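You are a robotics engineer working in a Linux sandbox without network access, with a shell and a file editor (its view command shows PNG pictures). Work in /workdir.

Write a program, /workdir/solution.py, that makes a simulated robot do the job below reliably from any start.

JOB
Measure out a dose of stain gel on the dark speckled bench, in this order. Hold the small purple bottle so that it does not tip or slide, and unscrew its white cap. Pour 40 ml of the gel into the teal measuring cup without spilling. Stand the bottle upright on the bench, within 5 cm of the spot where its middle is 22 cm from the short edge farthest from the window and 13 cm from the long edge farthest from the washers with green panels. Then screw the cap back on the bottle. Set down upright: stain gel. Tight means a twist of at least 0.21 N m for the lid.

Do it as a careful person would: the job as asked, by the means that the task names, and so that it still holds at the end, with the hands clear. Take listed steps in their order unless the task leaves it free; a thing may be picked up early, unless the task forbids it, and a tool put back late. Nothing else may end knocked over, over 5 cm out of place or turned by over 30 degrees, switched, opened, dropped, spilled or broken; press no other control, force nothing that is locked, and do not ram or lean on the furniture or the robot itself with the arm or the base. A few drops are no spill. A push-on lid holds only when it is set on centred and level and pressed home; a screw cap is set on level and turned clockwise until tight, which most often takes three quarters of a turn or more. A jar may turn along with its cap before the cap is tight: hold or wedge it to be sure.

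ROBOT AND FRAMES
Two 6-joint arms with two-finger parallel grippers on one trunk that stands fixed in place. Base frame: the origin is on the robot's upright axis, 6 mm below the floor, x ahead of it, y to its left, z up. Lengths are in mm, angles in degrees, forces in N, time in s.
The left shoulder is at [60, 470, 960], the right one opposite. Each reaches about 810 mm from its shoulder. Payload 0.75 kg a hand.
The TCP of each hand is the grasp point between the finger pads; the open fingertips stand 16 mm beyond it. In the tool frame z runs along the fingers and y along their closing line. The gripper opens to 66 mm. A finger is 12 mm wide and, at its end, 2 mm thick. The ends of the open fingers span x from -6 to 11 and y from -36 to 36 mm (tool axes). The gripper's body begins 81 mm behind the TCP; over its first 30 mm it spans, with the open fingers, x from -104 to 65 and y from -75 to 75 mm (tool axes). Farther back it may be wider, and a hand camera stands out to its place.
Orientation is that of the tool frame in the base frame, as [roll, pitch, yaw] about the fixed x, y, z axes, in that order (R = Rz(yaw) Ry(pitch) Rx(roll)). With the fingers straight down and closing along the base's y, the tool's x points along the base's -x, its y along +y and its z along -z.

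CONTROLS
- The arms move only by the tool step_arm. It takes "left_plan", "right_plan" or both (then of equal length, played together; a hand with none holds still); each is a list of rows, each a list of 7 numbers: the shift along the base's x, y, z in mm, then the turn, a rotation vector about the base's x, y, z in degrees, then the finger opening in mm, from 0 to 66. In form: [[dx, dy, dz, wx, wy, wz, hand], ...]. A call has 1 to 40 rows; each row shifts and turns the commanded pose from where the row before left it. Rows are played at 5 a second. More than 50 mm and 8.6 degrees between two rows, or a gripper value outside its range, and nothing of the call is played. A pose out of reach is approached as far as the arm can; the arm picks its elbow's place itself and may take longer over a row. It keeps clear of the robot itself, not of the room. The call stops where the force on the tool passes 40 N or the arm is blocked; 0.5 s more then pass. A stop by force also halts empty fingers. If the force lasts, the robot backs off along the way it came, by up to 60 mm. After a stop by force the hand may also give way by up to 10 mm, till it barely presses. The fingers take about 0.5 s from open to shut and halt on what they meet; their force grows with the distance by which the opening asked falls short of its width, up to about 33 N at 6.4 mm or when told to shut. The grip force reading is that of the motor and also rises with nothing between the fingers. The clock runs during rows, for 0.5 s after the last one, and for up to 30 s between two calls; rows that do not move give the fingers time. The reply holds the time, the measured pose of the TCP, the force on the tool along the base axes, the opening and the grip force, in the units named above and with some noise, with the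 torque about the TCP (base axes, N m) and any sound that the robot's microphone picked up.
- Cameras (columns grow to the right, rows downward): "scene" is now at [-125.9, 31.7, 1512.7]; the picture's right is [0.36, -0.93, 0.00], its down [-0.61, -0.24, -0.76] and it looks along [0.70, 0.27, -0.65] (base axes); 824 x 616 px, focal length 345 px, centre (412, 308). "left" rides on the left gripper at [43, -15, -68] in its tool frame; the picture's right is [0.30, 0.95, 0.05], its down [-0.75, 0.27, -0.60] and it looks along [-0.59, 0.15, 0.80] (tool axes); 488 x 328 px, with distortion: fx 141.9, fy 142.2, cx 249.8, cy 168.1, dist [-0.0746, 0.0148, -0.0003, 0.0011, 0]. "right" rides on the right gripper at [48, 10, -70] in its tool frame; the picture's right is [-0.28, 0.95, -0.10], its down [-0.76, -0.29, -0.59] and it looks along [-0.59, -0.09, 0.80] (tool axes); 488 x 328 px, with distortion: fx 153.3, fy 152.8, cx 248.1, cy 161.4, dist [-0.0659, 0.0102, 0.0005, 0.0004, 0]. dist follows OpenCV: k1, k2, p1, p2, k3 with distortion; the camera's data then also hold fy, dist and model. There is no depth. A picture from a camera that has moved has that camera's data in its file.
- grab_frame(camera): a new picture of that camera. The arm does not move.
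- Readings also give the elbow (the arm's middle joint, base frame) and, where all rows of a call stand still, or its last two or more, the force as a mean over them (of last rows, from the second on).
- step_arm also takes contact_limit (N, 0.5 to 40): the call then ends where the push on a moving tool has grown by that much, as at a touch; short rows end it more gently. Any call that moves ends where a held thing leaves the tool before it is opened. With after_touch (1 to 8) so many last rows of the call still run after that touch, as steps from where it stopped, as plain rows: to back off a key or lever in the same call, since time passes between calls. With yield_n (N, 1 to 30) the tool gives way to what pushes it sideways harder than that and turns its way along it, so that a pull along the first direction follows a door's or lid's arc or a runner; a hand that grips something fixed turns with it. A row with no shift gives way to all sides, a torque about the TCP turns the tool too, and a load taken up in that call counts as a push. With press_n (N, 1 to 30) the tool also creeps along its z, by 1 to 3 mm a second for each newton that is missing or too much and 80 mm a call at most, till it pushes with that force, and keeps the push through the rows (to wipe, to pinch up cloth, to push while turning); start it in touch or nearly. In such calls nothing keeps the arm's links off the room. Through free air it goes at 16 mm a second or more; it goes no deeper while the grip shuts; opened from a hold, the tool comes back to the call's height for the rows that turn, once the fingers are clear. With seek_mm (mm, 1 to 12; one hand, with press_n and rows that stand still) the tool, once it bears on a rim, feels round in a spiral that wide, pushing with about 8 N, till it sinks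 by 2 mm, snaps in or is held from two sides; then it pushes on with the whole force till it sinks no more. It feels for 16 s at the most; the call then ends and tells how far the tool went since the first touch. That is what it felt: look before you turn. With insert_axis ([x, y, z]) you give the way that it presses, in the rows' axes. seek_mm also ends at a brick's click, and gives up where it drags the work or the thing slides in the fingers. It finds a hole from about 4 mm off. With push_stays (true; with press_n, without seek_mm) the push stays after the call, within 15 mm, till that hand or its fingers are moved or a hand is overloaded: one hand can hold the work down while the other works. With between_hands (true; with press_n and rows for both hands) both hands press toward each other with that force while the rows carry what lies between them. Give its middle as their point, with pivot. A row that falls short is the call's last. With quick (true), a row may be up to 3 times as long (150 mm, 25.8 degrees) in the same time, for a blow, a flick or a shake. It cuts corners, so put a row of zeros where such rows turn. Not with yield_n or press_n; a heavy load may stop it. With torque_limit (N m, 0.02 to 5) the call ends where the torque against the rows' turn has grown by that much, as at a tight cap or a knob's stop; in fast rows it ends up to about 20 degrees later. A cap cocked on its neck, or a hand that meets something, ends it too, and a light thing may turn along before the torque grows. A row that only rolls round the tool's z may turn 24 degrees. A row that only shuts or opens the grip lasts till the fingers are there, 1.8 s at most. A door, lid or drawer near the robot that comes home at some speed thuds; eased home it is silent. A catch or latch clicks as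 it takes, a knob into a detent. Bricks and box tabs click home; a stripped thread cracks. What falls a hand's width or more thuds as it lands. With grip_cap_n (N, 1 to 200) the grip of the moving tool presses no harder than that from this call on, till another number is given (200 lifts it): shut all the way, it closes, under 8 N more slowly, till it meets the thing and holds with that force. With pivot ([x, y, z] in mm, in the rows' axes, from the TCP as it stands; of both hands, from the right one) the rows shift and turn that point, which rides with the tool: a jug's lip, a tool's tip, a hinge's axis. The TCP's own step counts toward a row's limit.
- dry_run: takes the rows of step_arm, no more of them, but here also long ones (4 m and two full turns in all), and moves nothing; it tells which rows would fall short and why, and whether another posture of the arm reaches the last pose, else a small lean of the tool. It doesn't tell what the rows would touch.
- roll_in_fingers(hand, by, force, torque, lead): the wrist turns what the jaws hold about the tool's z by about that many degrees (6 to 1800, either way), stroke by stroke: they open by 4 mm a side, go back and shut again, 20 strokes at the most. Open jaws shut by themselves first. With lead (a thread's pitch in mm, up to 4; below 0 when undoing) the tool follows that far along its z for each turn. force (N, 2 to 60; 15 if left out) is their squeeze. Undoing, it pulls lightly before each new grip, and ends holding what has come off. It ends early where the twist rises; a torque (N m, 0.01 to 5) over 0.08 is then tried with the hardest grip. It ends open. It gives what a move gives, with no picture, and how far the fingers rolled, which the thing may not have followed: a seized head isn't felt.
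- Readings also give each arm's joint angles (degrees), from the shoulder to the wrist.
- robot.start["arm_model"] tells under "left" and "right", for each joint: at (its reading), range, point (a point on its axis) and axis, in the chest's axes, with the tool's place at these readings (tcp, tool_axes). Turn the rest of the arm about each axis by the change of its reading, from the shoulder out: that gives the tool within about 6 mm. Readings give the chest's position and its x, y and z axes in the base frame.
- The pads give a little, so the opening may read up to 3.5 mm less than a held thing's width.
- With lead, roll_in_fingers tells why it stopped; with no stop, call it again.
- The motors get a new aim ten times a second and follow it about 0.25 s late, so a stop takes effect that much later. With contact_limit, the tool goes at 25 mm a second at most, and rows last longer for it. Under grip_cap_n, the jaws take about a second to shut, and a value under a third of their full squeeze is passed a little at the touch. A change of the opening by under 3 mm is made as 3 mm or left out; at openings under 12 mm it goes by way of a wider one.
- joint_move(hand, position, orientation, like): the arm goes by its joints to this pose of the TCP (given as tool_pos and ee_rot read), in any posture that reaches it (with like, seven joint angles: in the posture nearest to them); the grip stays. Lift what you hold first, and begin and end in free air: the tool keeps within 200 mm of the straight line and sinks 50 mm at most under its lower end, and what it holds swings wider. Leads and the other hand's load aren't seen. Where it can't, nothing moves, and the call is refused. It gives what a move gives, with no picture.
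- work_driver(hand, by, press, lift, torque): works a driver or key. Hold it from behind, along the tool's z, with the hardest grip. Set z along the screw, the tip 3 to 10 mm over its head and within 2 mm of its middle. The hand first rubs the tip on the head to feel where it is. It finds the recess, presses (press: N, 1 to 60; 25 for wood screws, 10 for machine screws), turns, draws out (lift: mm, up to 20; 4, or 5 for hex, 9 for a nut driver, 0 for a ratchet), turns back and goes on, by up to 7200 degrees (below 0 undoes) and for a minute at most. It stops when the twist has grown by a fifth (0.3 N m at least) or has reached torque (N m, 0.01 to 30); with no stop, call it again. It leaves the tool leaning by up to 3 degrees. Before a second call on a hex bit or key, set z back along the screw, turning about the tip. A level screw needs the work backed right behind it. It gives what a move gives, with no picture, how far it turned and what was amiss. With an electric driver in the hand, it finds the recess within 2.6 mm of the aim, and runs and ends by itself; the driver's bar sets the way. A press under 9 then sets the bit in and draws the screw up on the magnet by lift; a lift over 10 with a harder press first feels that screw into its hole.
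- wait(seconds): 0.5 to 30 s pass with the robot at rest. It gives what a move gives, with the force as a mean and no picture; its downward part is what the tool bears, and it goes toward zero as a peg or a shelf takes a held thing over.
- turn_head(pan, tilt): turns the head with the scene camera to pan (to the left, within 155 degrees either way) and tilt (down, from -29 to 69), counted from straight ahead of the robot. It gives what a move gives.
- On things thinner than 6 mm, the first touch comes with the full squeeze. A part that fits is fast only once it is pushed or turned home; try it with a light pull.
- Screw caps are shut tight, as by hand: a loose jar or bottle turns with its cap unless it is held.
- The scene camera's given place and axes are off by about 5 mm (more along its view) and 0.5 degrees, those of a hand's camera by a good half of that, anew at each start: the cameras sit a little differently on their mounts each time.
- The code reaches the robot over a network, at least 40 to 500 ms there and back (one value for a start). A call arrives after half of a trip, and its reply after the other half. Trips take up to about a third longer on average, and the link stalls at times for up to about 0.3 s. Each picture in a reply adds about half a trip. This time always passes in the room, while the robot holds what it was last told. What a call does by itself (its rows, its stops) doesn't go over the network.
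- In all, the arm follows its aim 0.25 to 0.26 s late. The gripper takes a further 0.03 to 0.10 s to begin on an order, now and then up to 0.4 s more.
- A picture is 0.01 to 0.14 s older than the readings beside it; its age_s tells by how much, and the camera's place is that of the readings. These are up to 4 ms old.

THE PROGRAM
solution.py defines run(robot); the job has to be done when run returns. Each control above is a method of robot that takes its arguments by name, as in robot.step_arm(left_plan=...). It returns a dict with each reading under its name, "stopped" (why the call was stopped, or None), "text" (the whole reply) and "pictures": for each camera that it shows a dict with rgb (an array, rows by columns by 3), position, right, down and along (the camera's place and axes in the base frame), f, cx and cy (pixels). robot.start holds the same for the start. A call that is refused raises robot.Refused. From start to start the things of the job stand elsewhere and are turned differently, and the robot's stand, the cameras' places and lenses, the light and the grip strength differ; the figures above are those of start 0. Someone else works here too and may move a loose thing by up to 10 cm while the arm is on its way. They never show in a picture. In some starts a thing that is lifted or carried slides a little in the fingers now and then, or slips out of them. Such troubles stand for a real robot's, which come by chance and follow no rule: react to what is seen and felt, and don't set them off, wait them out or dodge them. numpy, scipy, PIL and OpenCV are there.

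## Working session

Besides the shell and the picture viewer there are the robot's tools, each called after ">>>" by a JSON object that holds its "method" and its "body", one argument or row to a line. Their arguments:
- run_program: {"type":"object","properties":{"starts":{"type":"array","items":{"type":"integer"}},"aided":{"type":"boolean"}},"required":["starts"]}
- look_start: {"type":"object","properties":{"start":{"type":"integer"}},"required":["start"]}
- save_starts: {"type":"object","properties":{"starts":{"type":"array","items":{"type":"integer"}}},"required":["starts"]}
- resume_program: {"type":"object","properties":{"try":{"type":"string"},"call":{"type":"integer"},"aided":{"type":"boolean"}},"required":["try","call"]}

Start 0 reads:
t: 0.0
left_tool_pos: [275.8, 91.1, 1166.3]
left_ee_rot: [179.3, -0.5, 179.9]
left_ft_force: [-0.5, -0.2, -0.3]
left_moment: [-0.04, 0.05, -0.03]
left_grip_width: 65.9
left_grasp_force: 0.1
left_joint angles: [60.3, 26.7, 0.0, 29.9, 0.1, 124.2, 60.2]
left_elbow: [153.2, 307.0, 1200.9]
right_tool_pos: [300.1, -188.3, 1166.8]
right_ee_rot: [-179.4, -0.5, -179.9]
right_ft_force: [-0.3, -0.5, 0.6]
right_moment: [0.0, 0.03, -0.03]
right_grip_width: 65.9
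right_grasp_force: 0.0
right_joint angles: [49.6, 7.1, 0.0, 60.1, 0.0, 113.6, 49.4]
right_elbow: [122.0, -397.1, 1250.1]
chest position: [0.0, 0.1, 959.8]
chest axes: [[1.0, -0.0003, 0.0], [0.0003, 1.0, 0.0], [0.0, 0.0, 1.0]]
head pan, tilt: [21.3, 40.8]
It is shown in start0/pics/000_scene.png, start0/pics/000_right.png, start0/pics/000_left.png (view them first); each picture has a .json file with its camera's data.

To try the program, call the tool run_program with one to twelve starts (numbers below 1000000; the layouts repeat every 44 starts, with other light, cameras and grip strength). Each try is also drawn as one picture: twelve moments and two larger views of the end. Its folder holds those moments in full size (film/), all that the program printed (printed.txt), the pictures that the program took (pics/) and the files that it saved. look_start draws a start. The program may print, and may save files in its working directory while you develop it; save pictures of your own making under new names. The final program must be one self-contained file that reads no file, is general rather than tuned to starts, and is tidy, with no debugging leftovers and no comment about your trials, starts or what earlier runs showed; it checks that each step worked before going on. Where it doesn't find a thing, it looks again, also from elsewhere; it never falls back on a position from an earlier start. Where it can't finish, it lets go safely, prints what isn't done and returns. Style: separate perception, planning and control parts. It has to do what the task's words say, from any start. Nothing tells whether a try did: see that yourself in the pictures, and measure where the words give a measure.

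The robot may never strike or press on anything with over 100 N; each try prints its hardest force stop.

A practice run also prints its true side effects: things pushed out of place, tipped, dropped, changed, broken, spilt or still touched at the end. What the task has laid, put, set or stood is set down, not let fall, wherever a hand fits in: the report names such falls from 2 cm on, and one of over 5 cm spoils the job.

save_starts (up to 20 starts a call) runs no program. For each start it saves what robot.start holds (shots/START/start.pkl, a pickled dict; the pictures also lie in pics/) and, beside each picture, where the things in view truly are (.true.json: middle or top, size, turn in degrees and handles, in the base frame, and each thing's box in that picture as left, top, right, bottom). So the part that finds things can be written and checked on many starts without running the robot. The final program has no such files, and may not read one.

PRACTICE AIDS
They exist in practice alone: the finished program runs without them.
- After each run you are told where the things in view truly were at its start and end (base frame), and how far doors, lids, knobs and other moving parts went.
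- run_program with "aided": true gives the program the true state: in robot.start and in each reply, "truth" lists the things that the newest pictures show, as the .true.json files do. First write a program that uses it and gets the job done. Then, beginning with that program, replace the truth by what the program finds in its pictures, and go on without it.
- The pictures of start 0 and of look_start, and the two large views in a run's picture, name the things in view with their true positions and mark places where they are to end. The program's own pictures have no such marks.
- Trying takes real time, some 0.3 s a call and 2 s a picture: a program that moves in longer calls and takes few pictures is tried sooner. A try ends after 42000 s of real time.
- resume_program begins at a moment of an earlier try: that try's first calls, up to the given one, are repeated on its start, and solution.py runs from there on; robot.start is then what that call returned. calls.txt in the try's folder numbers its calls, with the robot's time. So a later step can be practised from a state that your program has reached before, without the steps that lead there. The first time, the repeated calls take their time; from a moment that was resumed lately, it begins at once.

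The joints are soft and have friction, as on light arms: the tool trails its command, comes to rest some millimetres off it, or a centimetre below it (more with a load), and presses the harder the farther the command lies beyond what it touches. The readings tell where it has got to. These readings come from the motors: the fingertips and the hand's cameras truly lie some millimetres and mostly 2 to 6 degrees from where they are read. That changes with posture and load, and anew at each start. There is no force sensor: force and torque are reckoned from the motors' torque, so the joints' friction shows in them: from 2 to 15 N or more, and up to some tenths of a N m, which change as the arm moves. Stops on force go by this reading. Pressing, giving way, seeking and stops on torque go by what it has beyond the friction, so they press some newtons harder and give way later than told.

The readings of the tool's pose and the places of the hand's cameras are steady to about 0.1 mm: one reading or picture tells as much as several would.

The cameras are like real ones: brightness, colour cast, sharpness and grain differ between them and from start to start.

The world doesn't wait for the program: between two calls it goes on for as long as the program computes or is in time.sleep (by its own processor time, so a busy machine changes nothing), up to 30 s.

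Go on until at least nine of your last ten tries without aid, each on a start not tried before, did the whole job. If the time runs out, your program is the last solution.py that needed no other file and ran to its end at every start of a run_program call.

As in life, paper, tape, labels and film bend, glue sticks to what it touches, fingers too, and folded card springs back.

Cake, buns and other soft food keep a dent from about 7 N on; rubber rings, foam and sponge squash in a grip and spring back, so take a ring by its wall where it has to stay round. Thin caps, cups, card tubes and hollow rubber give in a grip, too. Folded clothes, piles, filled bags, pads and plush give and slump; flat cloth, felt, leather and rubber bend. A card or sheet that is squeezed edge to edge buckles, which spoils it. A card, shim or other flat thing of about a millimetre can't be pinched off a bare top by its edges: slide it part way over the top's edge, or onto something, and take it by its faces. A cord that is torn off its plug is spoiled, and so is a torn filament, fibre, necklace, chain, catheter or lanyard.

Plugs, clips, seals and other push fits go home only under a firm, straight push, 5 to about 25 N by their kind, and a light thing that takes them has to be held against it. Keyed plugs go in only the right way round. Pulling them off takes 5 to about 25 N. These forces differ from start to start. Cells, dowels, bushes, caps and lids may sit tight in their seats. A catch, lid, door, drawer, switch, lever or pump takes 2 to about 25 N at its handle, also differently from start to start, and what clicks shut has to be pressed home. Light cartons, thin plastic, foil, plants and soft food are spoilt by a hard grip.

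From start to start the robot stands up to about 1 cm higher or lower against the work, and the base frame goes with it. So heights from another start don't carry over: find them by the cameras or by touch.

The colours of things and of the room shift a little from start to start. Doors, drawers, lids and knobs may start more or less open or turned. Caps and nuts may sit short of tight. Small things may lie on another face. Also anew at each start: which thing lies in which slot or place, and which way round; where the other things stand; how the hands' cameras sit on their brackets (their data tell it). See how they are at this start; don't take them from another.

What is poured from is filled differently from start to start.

```bash
cd /workdir; ls -laR . | head -50; for f in start0/pics/*.json; do echo $f; cat $f; echo; done; nproc; free -g; python3 -V; pip list 2>/dev/null | head -50
```

```text
.:
total 16
drwxr-xr-x  4 agent agent 4096 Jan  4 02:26 .
drwxr-xr-x 22 root  root  4096 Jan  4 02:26 ..
drwxr-xr-x  2 agent agent 4096 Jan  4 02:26 pics
drwxr-xr-x  3 agent agent 4096 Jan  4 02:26 start0

./pics:
total 8
drwxr-xr-x 2 agent agent 4096 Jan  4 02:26 .
drwxr-xr-x 4 agent agent 4096 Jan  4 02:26 ..

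./start0:
total 12
drwxr-xr-x 3 agent agent 4096 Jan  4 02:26 .
drwxr-xr-x 4 agent agent 4096 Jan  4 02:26 ..
drwxr-xr-x 2 agent agent 4096 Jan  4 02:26 pics

./start0/pics:
total 1364
drwxr-xr-x 2 agent agent   4096 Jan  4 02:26 .
drwxr-xr-x 3 agent agent   4096 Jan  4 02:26 ..
-rw-r--r-- 1 agent agent    273 Jan  1  1970 000_left.json
-rw-r--r-- 1 agent agent 260316 Jan  1  1970 000_left.png
-rw-r--r-- 1 agent agent    275 Jan  1  1970 000_right.json
-rw-r--r-- 1 agent agent 239625 Jan  1  1970 000_right.png
-rw-r--r-- 1 agent agent    194 Jan  1  1970 000_scene.json
-rw-r--r-- 1 agent agent 871944 Jan  1  1970 000_scene.png
start0/pics/000_left.json
{"position": [232.9, 75.8, 1233.6], "right": [-0.3024, 0.9527, -0.031], "down": [0.7563, 0.2596, 0.6005], "along": [0.5802, 0.1582, -0.799], "f": 141.9, "cx": 249.8, "cy": 168.1, "fy": 142.2, "dist": [-0.0746, 0.0148, -0.0003, 0.0011, 0], "model": "radial", "age_s": 0.053}
start0/pics/000_right.json
{"position": [251.7, -178.2, 1238.1], "right": [0.2808, 0.9555, 0.0899], "down": [0.7636, -0.2792, 0.5822], "along": [0.5814, -0.0949, -0.808], "f": 153.3, "cx": 248.1, "cy": 161.4, "fy": 152.8, "dist": [-0.0659, 0.0102, 0.0005, 0.0004, 0], "model": "radial", "age_s": 0.052}
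start0/pics/000_scene.json
{"position": [-125.9, 31.7, 1512.7], "right": [0.3628, -0.9319, 0.0], "down": [-0.6094, -0.2373, -0.7565], "along": [0.705, 0.2745, -0.654], "f": 344.7, "cx": 412.0, "cy": 308.0, "age_s": 0.045}
2
               total        used        free      shared  buff/cache   available
Mem:               3           0           3           0           0           3
Swap:              0           0           0
Python 3.13.15
```

View /workdir/start0/pics/000_scene.png

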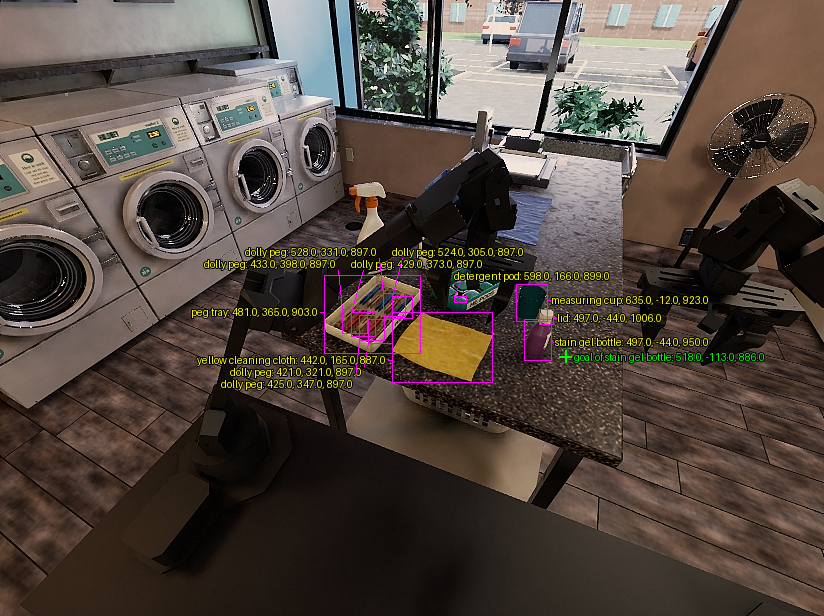

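View /workdir/start0/pics/000_right.png

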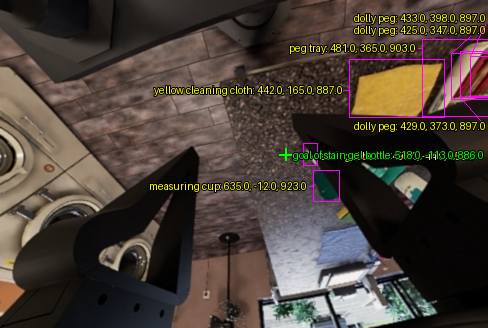

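View /workdir/start0/pics/000_left.png

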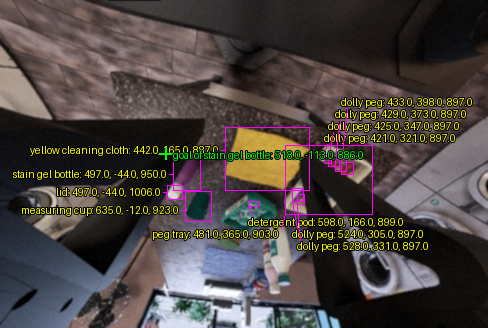

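>>> {"method": "save_starts", "body": {
  "starts": [0,1,2,3,4,5,6,7,8,9,10,11,12,13,14,15,16,17,18,19]
}}

```text
shots/0: start.pkl, pics/000_scene.true.json, pics/000_right.true.json, pics/000_left.true.json
shots/1: start.pkl, pics/000_scene.true.json, pics/000_right.true.json, pics/000_left.true.json
shots/2: start.pkl, pics/000_scene.true.json, pics/000_right.true.json, pics/000_left.true.json
shots/3: start.pkl, pics/000_scene.true.json, pics/000_right.true.json, pics/000_left.true.json
shots/4: start.pkl, pics/000_scene.true.json, pics/000_right.true.json, pics/000_left.true.json
shots/5: start.pkl, pics/000_scene.true.json, pics/000_right.true.json, pics/000_left.true.json
shots/6: start.pkl, pics/000_scene.true.json, pics/000_right.true.json, pics/000_left.true.json
shots/7: start.pkl, pics/000_scene.true.json, pics/000_right.true.json, pics/000_left.true.json
shots/8: start.pkl, pics/000_scene.true.json, pics/000_right.true.json, pics/000_left.true.json
shots/9: start.pkl, pics/000_scene.true.json, pics/000_right.true.json, pics/000_left.true.json
shots/10: start.pkl, pics/000_scene.true.json, pics/000_right.true.json, pics/000_left.true.json
shots/11: start.pkl, pics/000_scene.true.json, pics/000_right.true.json, pics/000_left.true.json
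shots/12: start.pkl, pics/000_scene.true.json, pics/000_right.true.json, pics/000_left.true.json
shots/13: start.pkl, pics/000_scene.true.json, pics/000_right.true.json, pics/000_left.true.json
shots/14: start.pkl, pics/000_scene.true.json, pics/000_right.true.json, pics/000_left.true.json
shots/15: start.pkl, pics/000_scene.true.json, pics/000_right.true.json, pics/000_left.true.json
shots/16: start.pkl, pics/000_scene.true.json, pics/000_right.true.json, pics/000_left.true.json
shots/17: start.pkl, pics/000_scene.true.json, pics/000_right.true.json, pics/000_left.true.json
shots/18: start.pkl, pics/000_scene.true.json, pics/000_right.true.json, pics/000_left.true.json
shots/19: start.pkl, pics/000_scene.true.json, pics/000_right.true.json, pics/000_left.true.json
```

```bash
cd /workdir; cat shots/0/pics/000_scene.true.json; echo; python3 -c "
import pickle,pprint,numpy as np
d=pickle.load(open('shots/0/start.pkl','rb'))
for k,v in d.items():
    if k=='pictures':
        for c,p in v.items():
            print(c,{a:(b if a!='rgb' else b.shape) for a,b in p.items()})
    else:
        print(k,':'); pprint.pprint(v,width=200)
import cv2,scipy;print(cv2.__version__,scipy.__version__,np.__version__)
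"; python3 -c "import matplotlib; print(matplotlib.__version__)"; python3 -c "import mujoco"; python3 -c "import torch"; python3 -c "import sklearn"; which gcc g++
```

```text
{"time_s": 0.0, "things": [{"name": "stain gel bottle", "centre": [497.0, -44.0, 950.0], "size": [44.0, 44.0, 128.0], "yaw": 31.0, "tilt": 0, "foot_top_z": [886.0, 1014.0], "box": [524, 319, 551, 360]}, {"name": "measuring cup", "centre": [635.0, -12.0, 923.0], "size": [66.0, 64.0, 75.0], "yaw": -123.0, "tilt": 0, "foot_top_z": [886.0, 961.0], "box": [516, 284, 547, 321]}, {"name": "folding bench top", "top": [1213.0, 114.0, 886.0], "size": [1740.0, 740.0], "yaw": -4.0}, {"name": "lid", "centre": [497.0, -44.0, 1006.0], "size": [25.0, 25.0, 22.0], "yaw": 31.0, "tilt": 0, "foot_top_z": [995.0, 1017.0], "box": [539, 309, 553, 324]}, {"name": "yellow cleaning cloth", "centre": [442.0, 165.0, 887.0], "corners": [[376.0, 270.0, 887.0], [357.0, 74.0, 887.0], [515.0, 57.0, 888.0], [534.0, 253.0, 887.0]], "top_z": 888.0, "own_corners": [[515.0, 57.0, 888.0], [534.0, 253.0, 887.0], [376.0, 270.0, 887.0], [357.0, 74.0, 887.0]], "lies_open": 1.0, "box": [392, 312, 492, 382]}, {"name": "dolly peg", "centre": [421.0, 321.0, 897.0], "size": [93.0, 14.0, 14.0], "yaw": -9.0, "tilt": 0, "foot_top_z": [890.0, 904.0], "box": [368, 319, 392, 343]}, {"name": "dolly peg", "centre": [425.0, 347.0, 897.0], "size": [93.0, 14.0, 14.0], "yaw": -9.0, "tilt": 0, "foot_top_z": [890.0, 904.0], "box": [359, 315, 384, 340]}, {"name": "dolly peg", "centre": [429.0, 373.0, 897.0], "size": [93.0, 14.0, 14.0], "yaw": -9.0, "tilt": 0, "foot_top_z": [890.0, 904.0], "box": [351, 312, 375, 336]}, {"name": "detergent pod", "centre": [598.0, 166.0, 899.0], "size": [43.0, 43.0, 19.0], "yaw": -30.0, "tilt": 0, "foot_top_z": [890.0, 909.0], "box":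 [454, 296, 466, 302]}, {"name": "dolly peg", "centre": [524.0, 305.0, 897.0], "size": [93.0, 14.0, 14.0], "yaw": 171.0, "tilt": 0, "foot_top_z": [890.0, 904.0], "box": [392, 296, 412, 318]}, {"name": "dolly peg", "centre": [433.0, 398.0, 897.0], "size": [93.0, 14.0, 14.0], "yaw": -9.0, "tilt": 0, "foot_top_z": [890.0, 904.0], "box": [342, 309, 367, 333]}, {"name": "peg tray", "centre": [481.0, 365.0, 903.0], "size": [240.0, 150.0, 35.0], "yaw": -9.0, "tilt": 0, "foot_top_z": [886.0, 921.0], "box": [324, 275, 420, 353]}, {"name": "dolly peg", "centre": [528.0, 331.0, 897.0], "size": [93.0, 14.0, 14.0], "yaw": 171.0, "tilt": 0, "foot_top_z": [890.0, 904.0], "box": [383, 293, 405, 316]}]}
stopped :
None
text :
('t: 0.0\n'
 'left_tool_pos: [275.8, 91.1, 1166.3]\n'
 'left_ee_rot: [179.3, -0.5, 179.9]\n'
 'left_ft_force: [-0.5, -0.2, -0.3]\n'
 'left_moment: [-0.04, 0.05, -0.03]\n'
 'left_grip_width: 65.9\n'
 'left_grasp_force: 0.1\n'
 'left_joint angles: [60.3, 26.7, 0.0, 29.9, 0.1, 124.2, 60.2]\n'
 'left_elbow: [153.2, 307.0, 1200.9]\n'
 'right_tool_pos: [300.1, -188.3, 1166.8]\n'
 'right_ee_rot: [-179.4, -0.5, -179.9]\n'
 'right_ft_force: [-0.3, -0.5, 0.6]\n'
 'right_moment: [0.0, 0.03, -0.03]\n'
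 'right_grip_width: 65.9\n'
 'right_grasp_force: 0.0\n'
 'right_joint angles: [49.6, 7.1, 0.0, 60.1, 0.0, 113.6, 49.4]\n'
 'right_elbow: [122.0, -397.1, 1250.1]\n'
 'chest position: [0.0, 0.1, 959.8]\n'
 'chest axes: [[1.0, -0.0003, 0.0], [0.0003, 1.0, 0.0], [0.0, 0.0, 1.0]]\n'
 'head pan, tilt: [21.3, 40.8]')
t :
0.0
left_tool_pos :
[275.8, 91.1, 1166.3]
left_ee_rot :
[179.3, -0.5, 179.9]
left_ft_force :
[-0.5, -0.2, -0.3]
left_moment :
[-0.04, 0.05, -0.03]
left_grip_width :
65.9
left_grasp_force :
0.1
left_joint angles :
[60.3, 26.7, 0.0, 29.9, 0.1, 124.2, 60.2]
left_elbow :
[153.2, 307.0, 1200.9]
right_tool_pos :
[300.1, -188.3, 1166.8]
right_ee_rot :
[-179.4, -0.5, -179.9]
right_ft_force :
[-0.3, -0.5, 0.6]
right_moment :
[0.0, 0.03, -0.03]
right_grip_width :
65.9
right_grasp_force :
0.0
right_joint angles :
[49.6, 7.1, 0.0, 60.1, 0.0, 113.6, 49.4]
right_elbow :
[122.0, -397.1, 1250.1]
chest position :
[0.0, 0.1, 959.8]
chest axes :
[[1.0, -0.0003, 0.0], [0.0003, 1.0, 0.0], [0.0, 0.0, 1.0]]
head pan, tilt :
[21.3, 40.8]
scene {'position': array([-125.9,   31.7, 1512.7]), 'right': array([ 0.3628, -0.9319,  0.    ]), 'down': array([-0.6094, -0.2373, -0.7565]), 'along': array([ 0.705 ,  0.2745, -0.654 ]), 'f': 344.7, 'cx': 412.0, 'cy': 308.0, 'age_s': 0.045, 'rgb': (616, 824, 3)}
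right {'position': array([ 251.7, -178.2, 1238.1]), 'right': array([0.2808, 0.9555, 0.0899]), 'down': array([ 0.7636, -0.2792,  0.5822]), 'along': array([ 0.5814, -0.0949, -0.808 ]), 'f': 153.3, 'cx': 248.1, 'cy': 161.4, 'fy': 152.8, 'dist': array([-0.0659,  0.0102,  0.0005,  0.0004,  0.    ]), 'model': 'radial', 'age_s': 0.052, 'rgb': (328, 488, 3)}
left {'position': array([ 232.9,   75.8, 1233.6]), 'right': array([-0.3024,  0.9527, -0.031 ]), 'down': array([0.7563, 0.2596, 0.6005]), 'along': array([ 0.5802,  0.1582, -0.799 ]), 'f': 141.9, 'cx': 249.8, 'cy': 168.1, 'fy': 142.2, 'dist': array([-0.0746,  0.0148, -0.0003,  0.0011,  0.    ]), 'model': 'radial', 'age_s': 0.053, 'rgb': (328, 488, 3)}
arm_model :
{'left': {'at': [60.29, 26.74, 0.0, 29.92, 0.13, 124.2, 60.23],
          'axis': [[0.0, 0.0, -1.0], [0.8686, 0.4956, 0.0], [0.0, 0.0, 0.0], [0.8686, 0.4956, 0.0], [-0.414, 0.7256, -0.5496], [0.8692, 0.4945, -0.0019], [0.0091, -0.0121, 0.9999]],
          'point': [[60.0, 470.0, -48.0], [60.0, 470.0, 0.0], [60.0, 470.0, 0.0], [153.2, 306.6, 241.1], [236.1, 161.4, 351.0], [277.5, 88.9, 406.0], [276.5, 90.1, 301.3]],
          'range': [[-175.0, 175.0], [-104.0, 70.0], [0.0, 0.0], [2.0, 178.0], [-175.0, 175.0], [-105.0, 126.0], [-175.0, 175.0]],
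          'slides': [False, False, False, False, False, False, False],
          'tcp': [275.7, 91.3, 206.3],
          'tool_axes': [[-1.0, 0.0015, 0.0083], [0.0016, 0.9999, 0.012], [-0.0083, 0.0121, -0.9999]]},
 'right': {'at': [49.55, 7.12, 0.0, 60.05, 0.02, 113.58, 49.43],
           'axis': [[0.0, 0.0, 1.0], [-0.761, 0.6487, 0.0], [0.0, 0.0, 0.0], [-0.761, 0.6487, 0.0], [0.5979, 0.7014, 0.3879], [-0.7611, 0.6486, 0.0003], [-0.0087, -0.0098, -0.9999]],
           'point': [[60.0, -470.0, -48.1], [60.0, -470.0, 0.0], [60.0, -470.0, 0.0], [122.5, -396.7, 290.3], [242.0, -256.4, 367.9], [301.8, -186.3, 406.7], [300.9, -187.3, 301.9]],
           'range': [[-175.0, 175.0], [-104.0, 70.0], [0.0, 0.0], [2.0, 178.0], [-175.0, 175.0], [-105.0, 126.0], [-175.0, 175.0]],
           'slides': [False, False, False, False, False, False, False],
           'tcp': [300.2, -188.3, 207.0],
           'tool_axes': [[-1.0, -0.0014, 0.008], [-0.0015, 1.0, -0.0097], [-0.0079, -0.0098, -0.9999]]}}
4.12.0 1.16.1 2.3.5Traceback (most recent call last):
  File "<string>", line 1, in <module>
    import matplotlib; print(matplotlib.__version__)
    ^^^^^^^^^^^^^^^^^
ModuleNotFoundError: No module named 'matplotlib'
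Traceback (most recent call last):
  File "<string>", line 1, in <module>
    import torch
ModuleNotFoundError: No module named 'torch'
Traceback (most recent call last):
  File "<string>", line 1, in <module>
    import sklearn
ModuleNotFoundError: No module named 'sklearn'
which: no gcc in (/usr/local/sbin:/usr/local/bin:/usr/sbin:/usr/bin:/sbin:/bin)
which: no g++ in (/usr/local/sbin:/usr/local/bin:/usr/sbin:/usr/bin:/sbin:/bin)
```

```bash
cd /workdir; cat > /tmp/summ.py <<'E'
import pickle,json,numpy as np,glob,os,sys
for s in sorted(int(x) for x in os.listdir('shots')):
    d=pickle.load(open(f'shots/{s}/start.pkl','rb'))
    T={}
    for c in ['scene','left','right']:
        for t in json.load(open(f'shots/{s}/pics/000_{c}.true.json'))['things']:
            T[t['name']]=t
    b=T.get('stain gel bottle');c=T.get('measuring cup');l=T.get('lid');be=T.get('folding bench top')
    print(s,'B',b and (b['centre'],b['size'],b['foot_top_z']),'L',l and (l['size'],l['foot_top_z']),'C',c and (c['centre'],c['size'],c['yaw']),'bench',be['top'],be['size'],be['yaw'])
    print('    L',d['left_tool_pos'],d['left_ee_rot'],'R',d['right_tool_pos'],d['right_ee_rot'],d['head pan, tilt'],d['pictures']['scene']['position'],d['pictures']['scene']['f'], [ (k,T[k]['centre'][:2]) for k in T if k not in('stain gel bottle','measuring cup','lid','folding bench top','dolly peg')])
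E
python3 /tmp/summ.py
python3 -c "
import cv2,numpy as np,pickle
for k in range(0,20,4):
    ims=[pickle.load(open(f'shots/{s}/start.pkl','rb'))['pictures']['scene']['rgb'][:,:,::-1] for s in range(k,k+4)]
    cv2.imwrite(f'/tmp/m{k}.png',np.vstack([np.hstack(ims[:2]),np.hstack(ims[2:])]))
"
```

```text
0 B ([497.0, -44.0, 950.0], [44.0, 44.0, 128.0], [886.0, 1014.0]) L ([25.0, 25.0, 22.0], [995.0, 1017.0]) C ([635.0, -12.0, 923.0], [66.0, 64.0, 75.0], -123.0) bench [1213.0, 114.0, 886.0] [1740.0, 740.0] -4.0
    L [275.8, 91.1, 1166.3] [179.3, -0.5, 179.9] R [300.1, -188.3, 1166.8] [-179.4, -0.5, -179.9] [21.3, 40.8] [-125.9   31.7 1512.7] 344.7 [('yellow cleaning cloth', [442.0, 165.0]), ('detergent pod', [598.0, 166.0]), ('peg tray', [481.0, 365.0])]
1 B ([453.0, -7.0, 939.0], [44.0, 44.0, 128.0], [875.0, 1003.0]) L ([25.0, 25.0, 22.0], [984.0, 1006.0]) C ([675.0, -76.0, 912.0], [66.0, 64.0, 75.0], -56.0) bench [1259.0, -259.0, 875.0] [1740.0, 740.0] -39.0
    L [269.3, 109.8, 1155.5] [179.3, -0.3, 180.0] R [260.6, -129.2, 1156.0] [-179.5, -0.4, -180.0] [-6.4, 36.7] [-117.6  -10.  1519.1] 405.0 []
2 B ([568.0, 116.0, 951.0], [44.0, 44.0, 128.0], [887.0, 1015.0]) L None C ([626.0, -49.0, 925.0], [66.0, 64.0, 75.0], -50.0) bench [1177.0, -226.0, 887.0] [1740.0, 740.0] -41.0
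    L [235.6, 675.5, 1161.8] [-178.8, -1.1, -179.9] R [300.4, -471.2, 1158.0] [-179.9, -0.4, -180.0] [13.1, 46.7] [-126.8   18.7 1504.1] 355.2 []
3 B ([399.0, -110.0, 946.0], [44.0, 44.0, 128.0], [882.0, 1010.0]) L ([25.0, 25.0, 22.0], [992.0, 1014.0]) C ([618.0, -65.0, 919.0], [66.0, 64.0, 75.0], -163.0) bench [1172.0, 224.0, 882.0] [1740.0, 740.0] 3.0
    L [299.7, 469.8, 1160.2] [179.9, -0.4, -179.9] R [290.9, -202.8, 1163.2] [-179.4, -0.4, -179.9] [12.4, 36.8] [-119.3   19.4 1519. ] 365.0 [('spray bottle trigger', [586.0, 534.0]), ('peg tray', [446.0, 431.0])]
4 B ([388.0, 132.0, 953.0], [44.0, 44.0, 128.0], [889.0, 1017.0]) L ([25.0, 25.0, 22.0], [999.0, 1021.0]) C ([694.0, 114.0, 927.0], [66.0, 64.0, 75.0], -116.0) bench [1143.0, 360.0, 889.0] [1740.0, 740.0] 1.0
    L [300.3, 189.1, 1170.4] [179.5, -0.3, 180.0] R [299.9, -470.1, 1157.3] [-179.9, -0.5, -179.8] [-10.7, 42.3] [-122.5  -15.9 1510.5] 333.0 [('yellow cleaning cloth', [371.0, 348.0]), ('detergent pod', [597.0, 360.0]), ('pod tub', [578.0, 383.0])]
5 B ([487.0, -112.0, 943.0], [44.0, 44.0, 128.0], [879.0, 1007.0]) L ([25.0, 25.0, 22.0], [988.0, 1010.0]) C ([605.0, -133.0, 916.0], [66.0, 64.0, 75.0], -161.0) bench [1207.0, 62.0, 879.0] [1740.0, 740.0] -7.0
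    L [300.4, 470.5, 1157.1] [180.0, -0.5, 180.0] R [300.7, -187.4, 1160.2] [-179.4, -0.4, -179.9] [22.1, 49.9] [-133.5   29.9 1499.5] 364.4 [('peg tray', [491.0, 390.0]), ('spray bottle trigger', [675.0, 410.0])]
6 B ([459.0, 78.0, 935.0], [44.0, 44.0, 128.0], [871.0, 999.0]) L ([25.0, 25.0, 22.0], [982.0, 1004.0]) C ([666.0, 71.0, 909.0], [66.0, 64.0, 75.0], -56.0) bench [1138.0, 309.0, 871.0] [1740.0, 740.0] -1.0
    L [256.7, 135.6, 1152.4] [179.4, -0.4, 179.9] R [272.3, -100.4, 1152.4] [-179.4, -0.3, -179.9] [5.6, 47.9] [-126.1    7.9 1502.3] 336.2 [('yellow cleaning cloth', [366.0, 323.0]), ('detergent pod', [550.0, 302.0]), ('pod tub', [582.0, 256.0])]
7 B ([360.0, 116.0, 943.0], [44.0, 44.0, 128.0], [879.0, 1007.0]) L ([25.0, 25.0, 22.0], [988.0, 1010.0]) C ([675.0, 74.0, 916.0], [66.0, 64.0, 75.0], 79.0) bench [1163.0, 324.0, 879.0] [1740.0, 740.0] 0.0
    L [295.7, 195.7, 1160.6] [179.5, -0.3, 180.0] R [300.2, -469.7, 1157.4] [-180.0, -0.5, -180.0] [-12.2, 45.4] [-125.5  -17.6 1505.9] 383.9 [('yellow cleaning cloth', [390.0, 326.0]), ('detergent pod', [632.0, 305.0]), ('pod tub', [625.0, 283.0])]
8 B ([331.0, 131.0, 946.0], [44.0, 44.0, 128.0], [882.0, 1010.0]) L ([25.0, 25.0, 22.0], [992.0, 1014.0]) C ([640.0, -42.0, 919.0], [66.0, 64.0, 75.0], 8.0) bench [1139.0, 273.0, 882.0] [1740.0, 740.0] -2.0
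    L [255.0, 139.1, 1163.3] [179.5, -0.2, 180.0] R [300.0, -470.2, 1157.9] [-179.9, -0.3, 179.9] [-10.8, 48.0] [-127.3  -15.1 1502.1] 316.8 [('yellow cleaning cloth', [367.0, 302.0]), ('detergent pod', [599.0, 250.0]), ('pod tub', [544.0, 223.0])]
9 B ([495.0, -21.0, 947.0], [44.0, 44.0, 128.0], [883.0, 1011.0]) L ([25.0, 25.0, 22.0], [993.0, 1015.0]) C ([626.0, -67.0, 920.0], [66.0, 64.0, 75.0], -149.0) bench [1200.0, -186.0, 883.0] [1740.0, 740.0] -42.0
    L [268.4, 111.8, 1163.9] [179.4, -0.3, -179.9] R [254.5, -140.4, 1164.9] [-179.6, -0.4, 180.0] [8.9, 37.6] [-118.7   13.8 1517.7] 347.2 []
10 B ([557.0, 148.0, 946.0], [44.0, 44.0, 128.0], [882.0, 1010.0]) L ([25.0, 25.0, 22.0], [992.0, 1014.0]) C ([690.0, 96.0, 920.0], [66.0, 64.0, 75.0], -36.0) bench [1151.0, 258.0, 882.0] [1740.0, 740.0] -2.0
    L [273.9, 224.9, 1163.8] [179.6, -0.5, 179.9] R [300.1, -469.7, 1157.4] [-179.9, -0.5, 179.9] [36.1, 56.8] [-148.7   42.6 1490.5] 326.3 [('yellow cleaning cloth', [379.0, 289.0]), ('detergent pod', [613.0, 229.0]), ('pod tub', [585.0, 280.0])]Traceback (most recent call last):
  File "/tmp/summ.py", line 9, in <module>
    print(s,'B',b and (b['centre'],b['size'],b['foot_top_z']),'L',l and (l['size'],l['foot_top_z']),'C',c and (c['centre'],c['size'],c['yaw']),'bench',be['top'],be['size'],be['yaw'])
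                                                                                                                                                       ~~^^^^^^^
TypeError: 'NoneType' object is not subscriptable
```

View /tmp/m0.png

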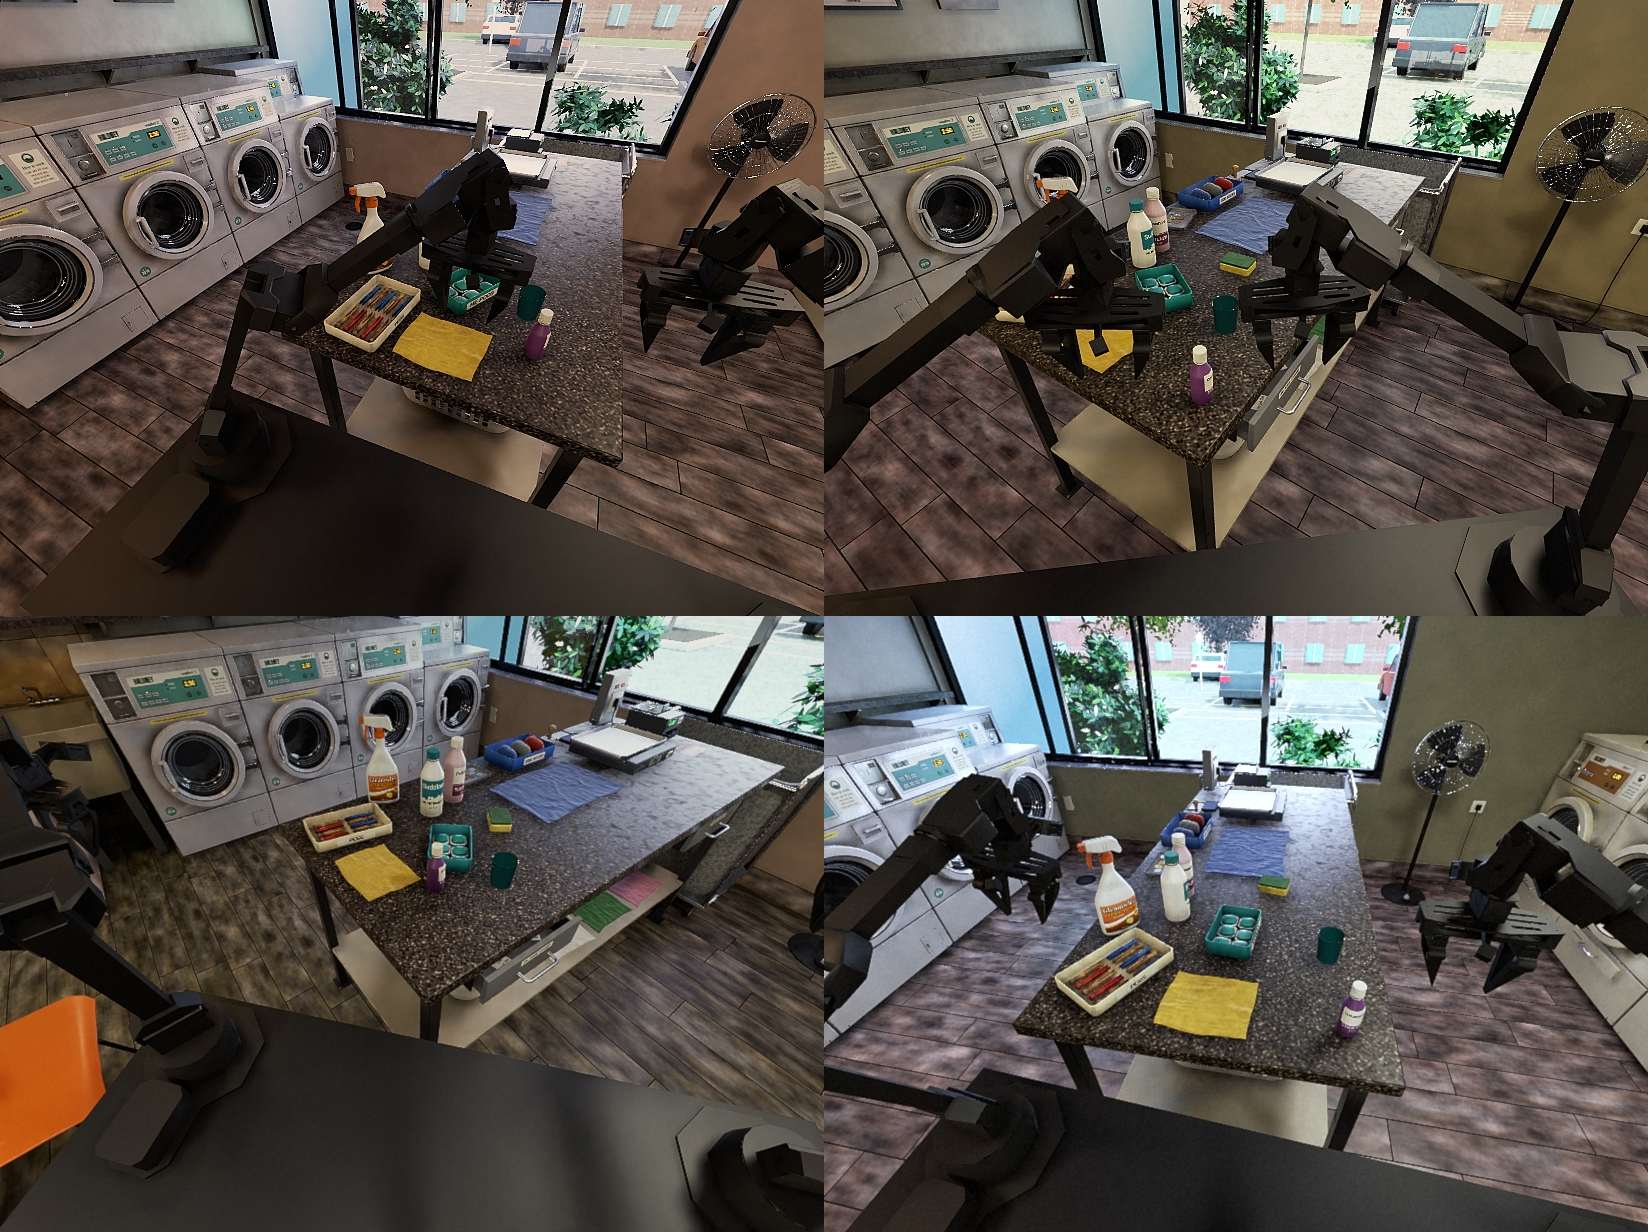

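```bash
cd /workdir; sed -i "s/'bench',be\['top'\],be\['size'\],be\['yaw'\]/'bench',be and (be['top'],be['yaw'])/" /tmp/summ.py; python3 /tmp/summ.py | tail -18 | cut -c1-260
```

```text
11 B ([456.0, -539.0, 943.0], [44.0, 44.0, 128.0], [879.0, 1007.0]) L ([25.0, 25.0, 22.0], [990.0, 1012.0]) C ([425.0, -678.0, 917.0], [66.0, 64.0, 75.0], -81.0) bench None
    L [300.3, 470.4, 1158.1] [179.9, -0.4, -179.9] R [286.8, -304.8, 1161.4] [-179.6, -0.5, 180.0] [-44.3, 40.8] [-144.6  -60.8 1512.8] 349.7 []
12 B ([476.0, 77.0, 940.0], [44.0, 44.0, 128.0], [876.0, 1004.0]) L ([25.0, 25.0, 22.0], [986.0, 1008.0]) C ([671.0, 118.0, 914.0], [66.0, 64.0, 75.0], 77.0) bench ([1150.0, 297.0, 876.0], 4.0)
    L [306.4, 179.4, 1158.4] [179.5, -0.3, 180.0] R [280.0, -77.0, 1157.2] [-179.4, -0.3, -179.9] [26.8, 41.7] [-128.7   39.5 1510.4] 313.1 [('yellow cleaning cloth', [379.0, 246.0]), ('detergent pod', [600.0, 257.0]), ('peg tray', [401.0, 450.0]), ('pod tub',
13 B ([523.0, -114.0, 935.0], [44.0, 44.0, 128.0], [871.0, 999.0]) L ([25.0, 25.0, 22.0], [981.0, 1003.0]) C ([510.0, -202.0, 908.0], [66.0, 64.0, 75.0], -99.0) bench ([1213.0, 143.0, 871.0], -1.0)
    L [299.4, 470.0, 1157.5] [179.9, -0.4, -179.9] R [292.6, -200.5, 1151.6] [-179.3, -0.5, -180.0] [18.7, 50.9] [-132.7   25.1 1498.2] 367.3 [('peg tray', [467.0, 449.0]), ('spray bottle trigger', [654.0, 501.0])]
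14 B ([415.0, 77.0, 943.0], [44.0, 44.0, 128.0], [879.0, 1007.0]) L ([25.0, 25.0, 22.0], [989.0, 1011.0]) C ([686.0, -102.0, 917.0], [66.0, 64.0, 75.0], -104.0) bench ([1204.0, -234.0, 880.0], -45.0)
    L [302.6, 185.7, 1160.2] [179.4, -0.4, -180.0] R [277.8, -85.5, 1160.2] [-179.4, -0.3, 180.0] [-15.1, 38.7] [-121.4  -23.1 1516.1] 354.3 []
15 B ([416.0, -34.0, 943.0], [44.0, 44.0, 128.0], [879.0, 1007.0]) L ([25.0, 25.0, 22.0], [989.0, 1011.0]) C ([704.0, -182.0, 917.0], [66.0, 64.0, 75.0], 140.0) bench ([1239.0, 189.0, 879.0], 1.0)
    L [300.5, 470.1, 1184.3] [179.9, -0.4, 179.8] R [299.0, -191.2, 1186.4] [-179.6, -0.3, -179.9] [16.5, 48.8] [-129.8   22.8 1501.1] 426.6 [('peg tray', [484.0, 412.0]), ('spray bottle trigger', [662.0, 516.0])]
16 B ([574.0, 41.0, 942.0], [44.0, 44.0, 128.0], [878.0, 1006.0]) L ([25.0, 25.0, 22.0], [988.0, 1010.0]) C ([667.0, 78.0, 916.0], [66.0, 64.0, 75.0], -157.0) bench ([1192.0, 296.0, 878.0], 6.0)
    L [266.9, 114.8, 1159.1] [179.3, -0.5, 179.9] R [274.9, -93.4, 1158.6] [-179.2, -0.4, 180.0] [14.2, 36.2] [-119.6   22.2 1519.8] 355.6 [('yellow cleaning cloth', [423.0, 219.0]), ('detergent pod', [585.0, 175.0])]
17 B ([508.0, -61.0, 948.0], [44.0, 44.0, 128.0], [884.0, 1012.0]) L ([25.0, 25.0, 22.0], [994.0, 1016.0]) C ([651.0, 36.0, 922.0], [66.0, 64.0, 75.0], -23.0) bench ([1231.0, 277.0, 884.0], 4.0)
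    L [300.5, 469.5, 1160.4] [179.9, -0.5, -180.0] R [305.7, -178.8, 1165.1] [-179.4, -0.6, -179.9] [16.7, 31.9] [-118.3   26.6 1526.8] 321.5 [('peg tray', [465.0, 440.0]), ('spray bottle trigger', [626.0, 588.0])]
18 B ([553.0, 6.0, 935.0], [44.0, 44.0, 128.0], [871.0, 999.0]) L ([25.0, 25.0, 22.0], [981.0, 1003.0]) C ([654.0, 53.0, 908.0], [66.0, 64.0, 75.0], -7.0) bench ([1179.0, 254.0, 871.0], 2.0)
    L [271.2, 104.3, 1152.1] [179.4, -0.3, 179.9] R [271.3, -103.2, 1151.0] [-179.3, -0.4, -179.9] [23.1, 46.9] [-131.4   32.2 1503.8] 323.2 [('yellow cleaning cloth', [407.0, 224.0]), ('detergent pod', [585.0, 198.0])]
19 B ([425.0, 42.0, 951.0], [44.0, 44.0, 128.0], [887.0, 1015.0]) L ([25.0, 25.0, 22.0], [996.0, 1018.0]) C ([603.0, -21.0, 925.0], [66.0, 64.0, 75.0], 121.0) bench ([1187.0, 217.0, 887.0], 2.0)
    L [263.9, 121.7, 1168.0] [179.3, -0.3, -180.0] R [266.9, -113.7, 1167.7] [-179.3, -0.4, -179.9] [24.3, 41.5] [-128.    35.5 1511.8] 328.9 [('yellow cleaning cloth', [415.0, 192.0]), ('detergent pod', [604.0, 245.0]), ('peg tray', [455.0, 412.0])]
```

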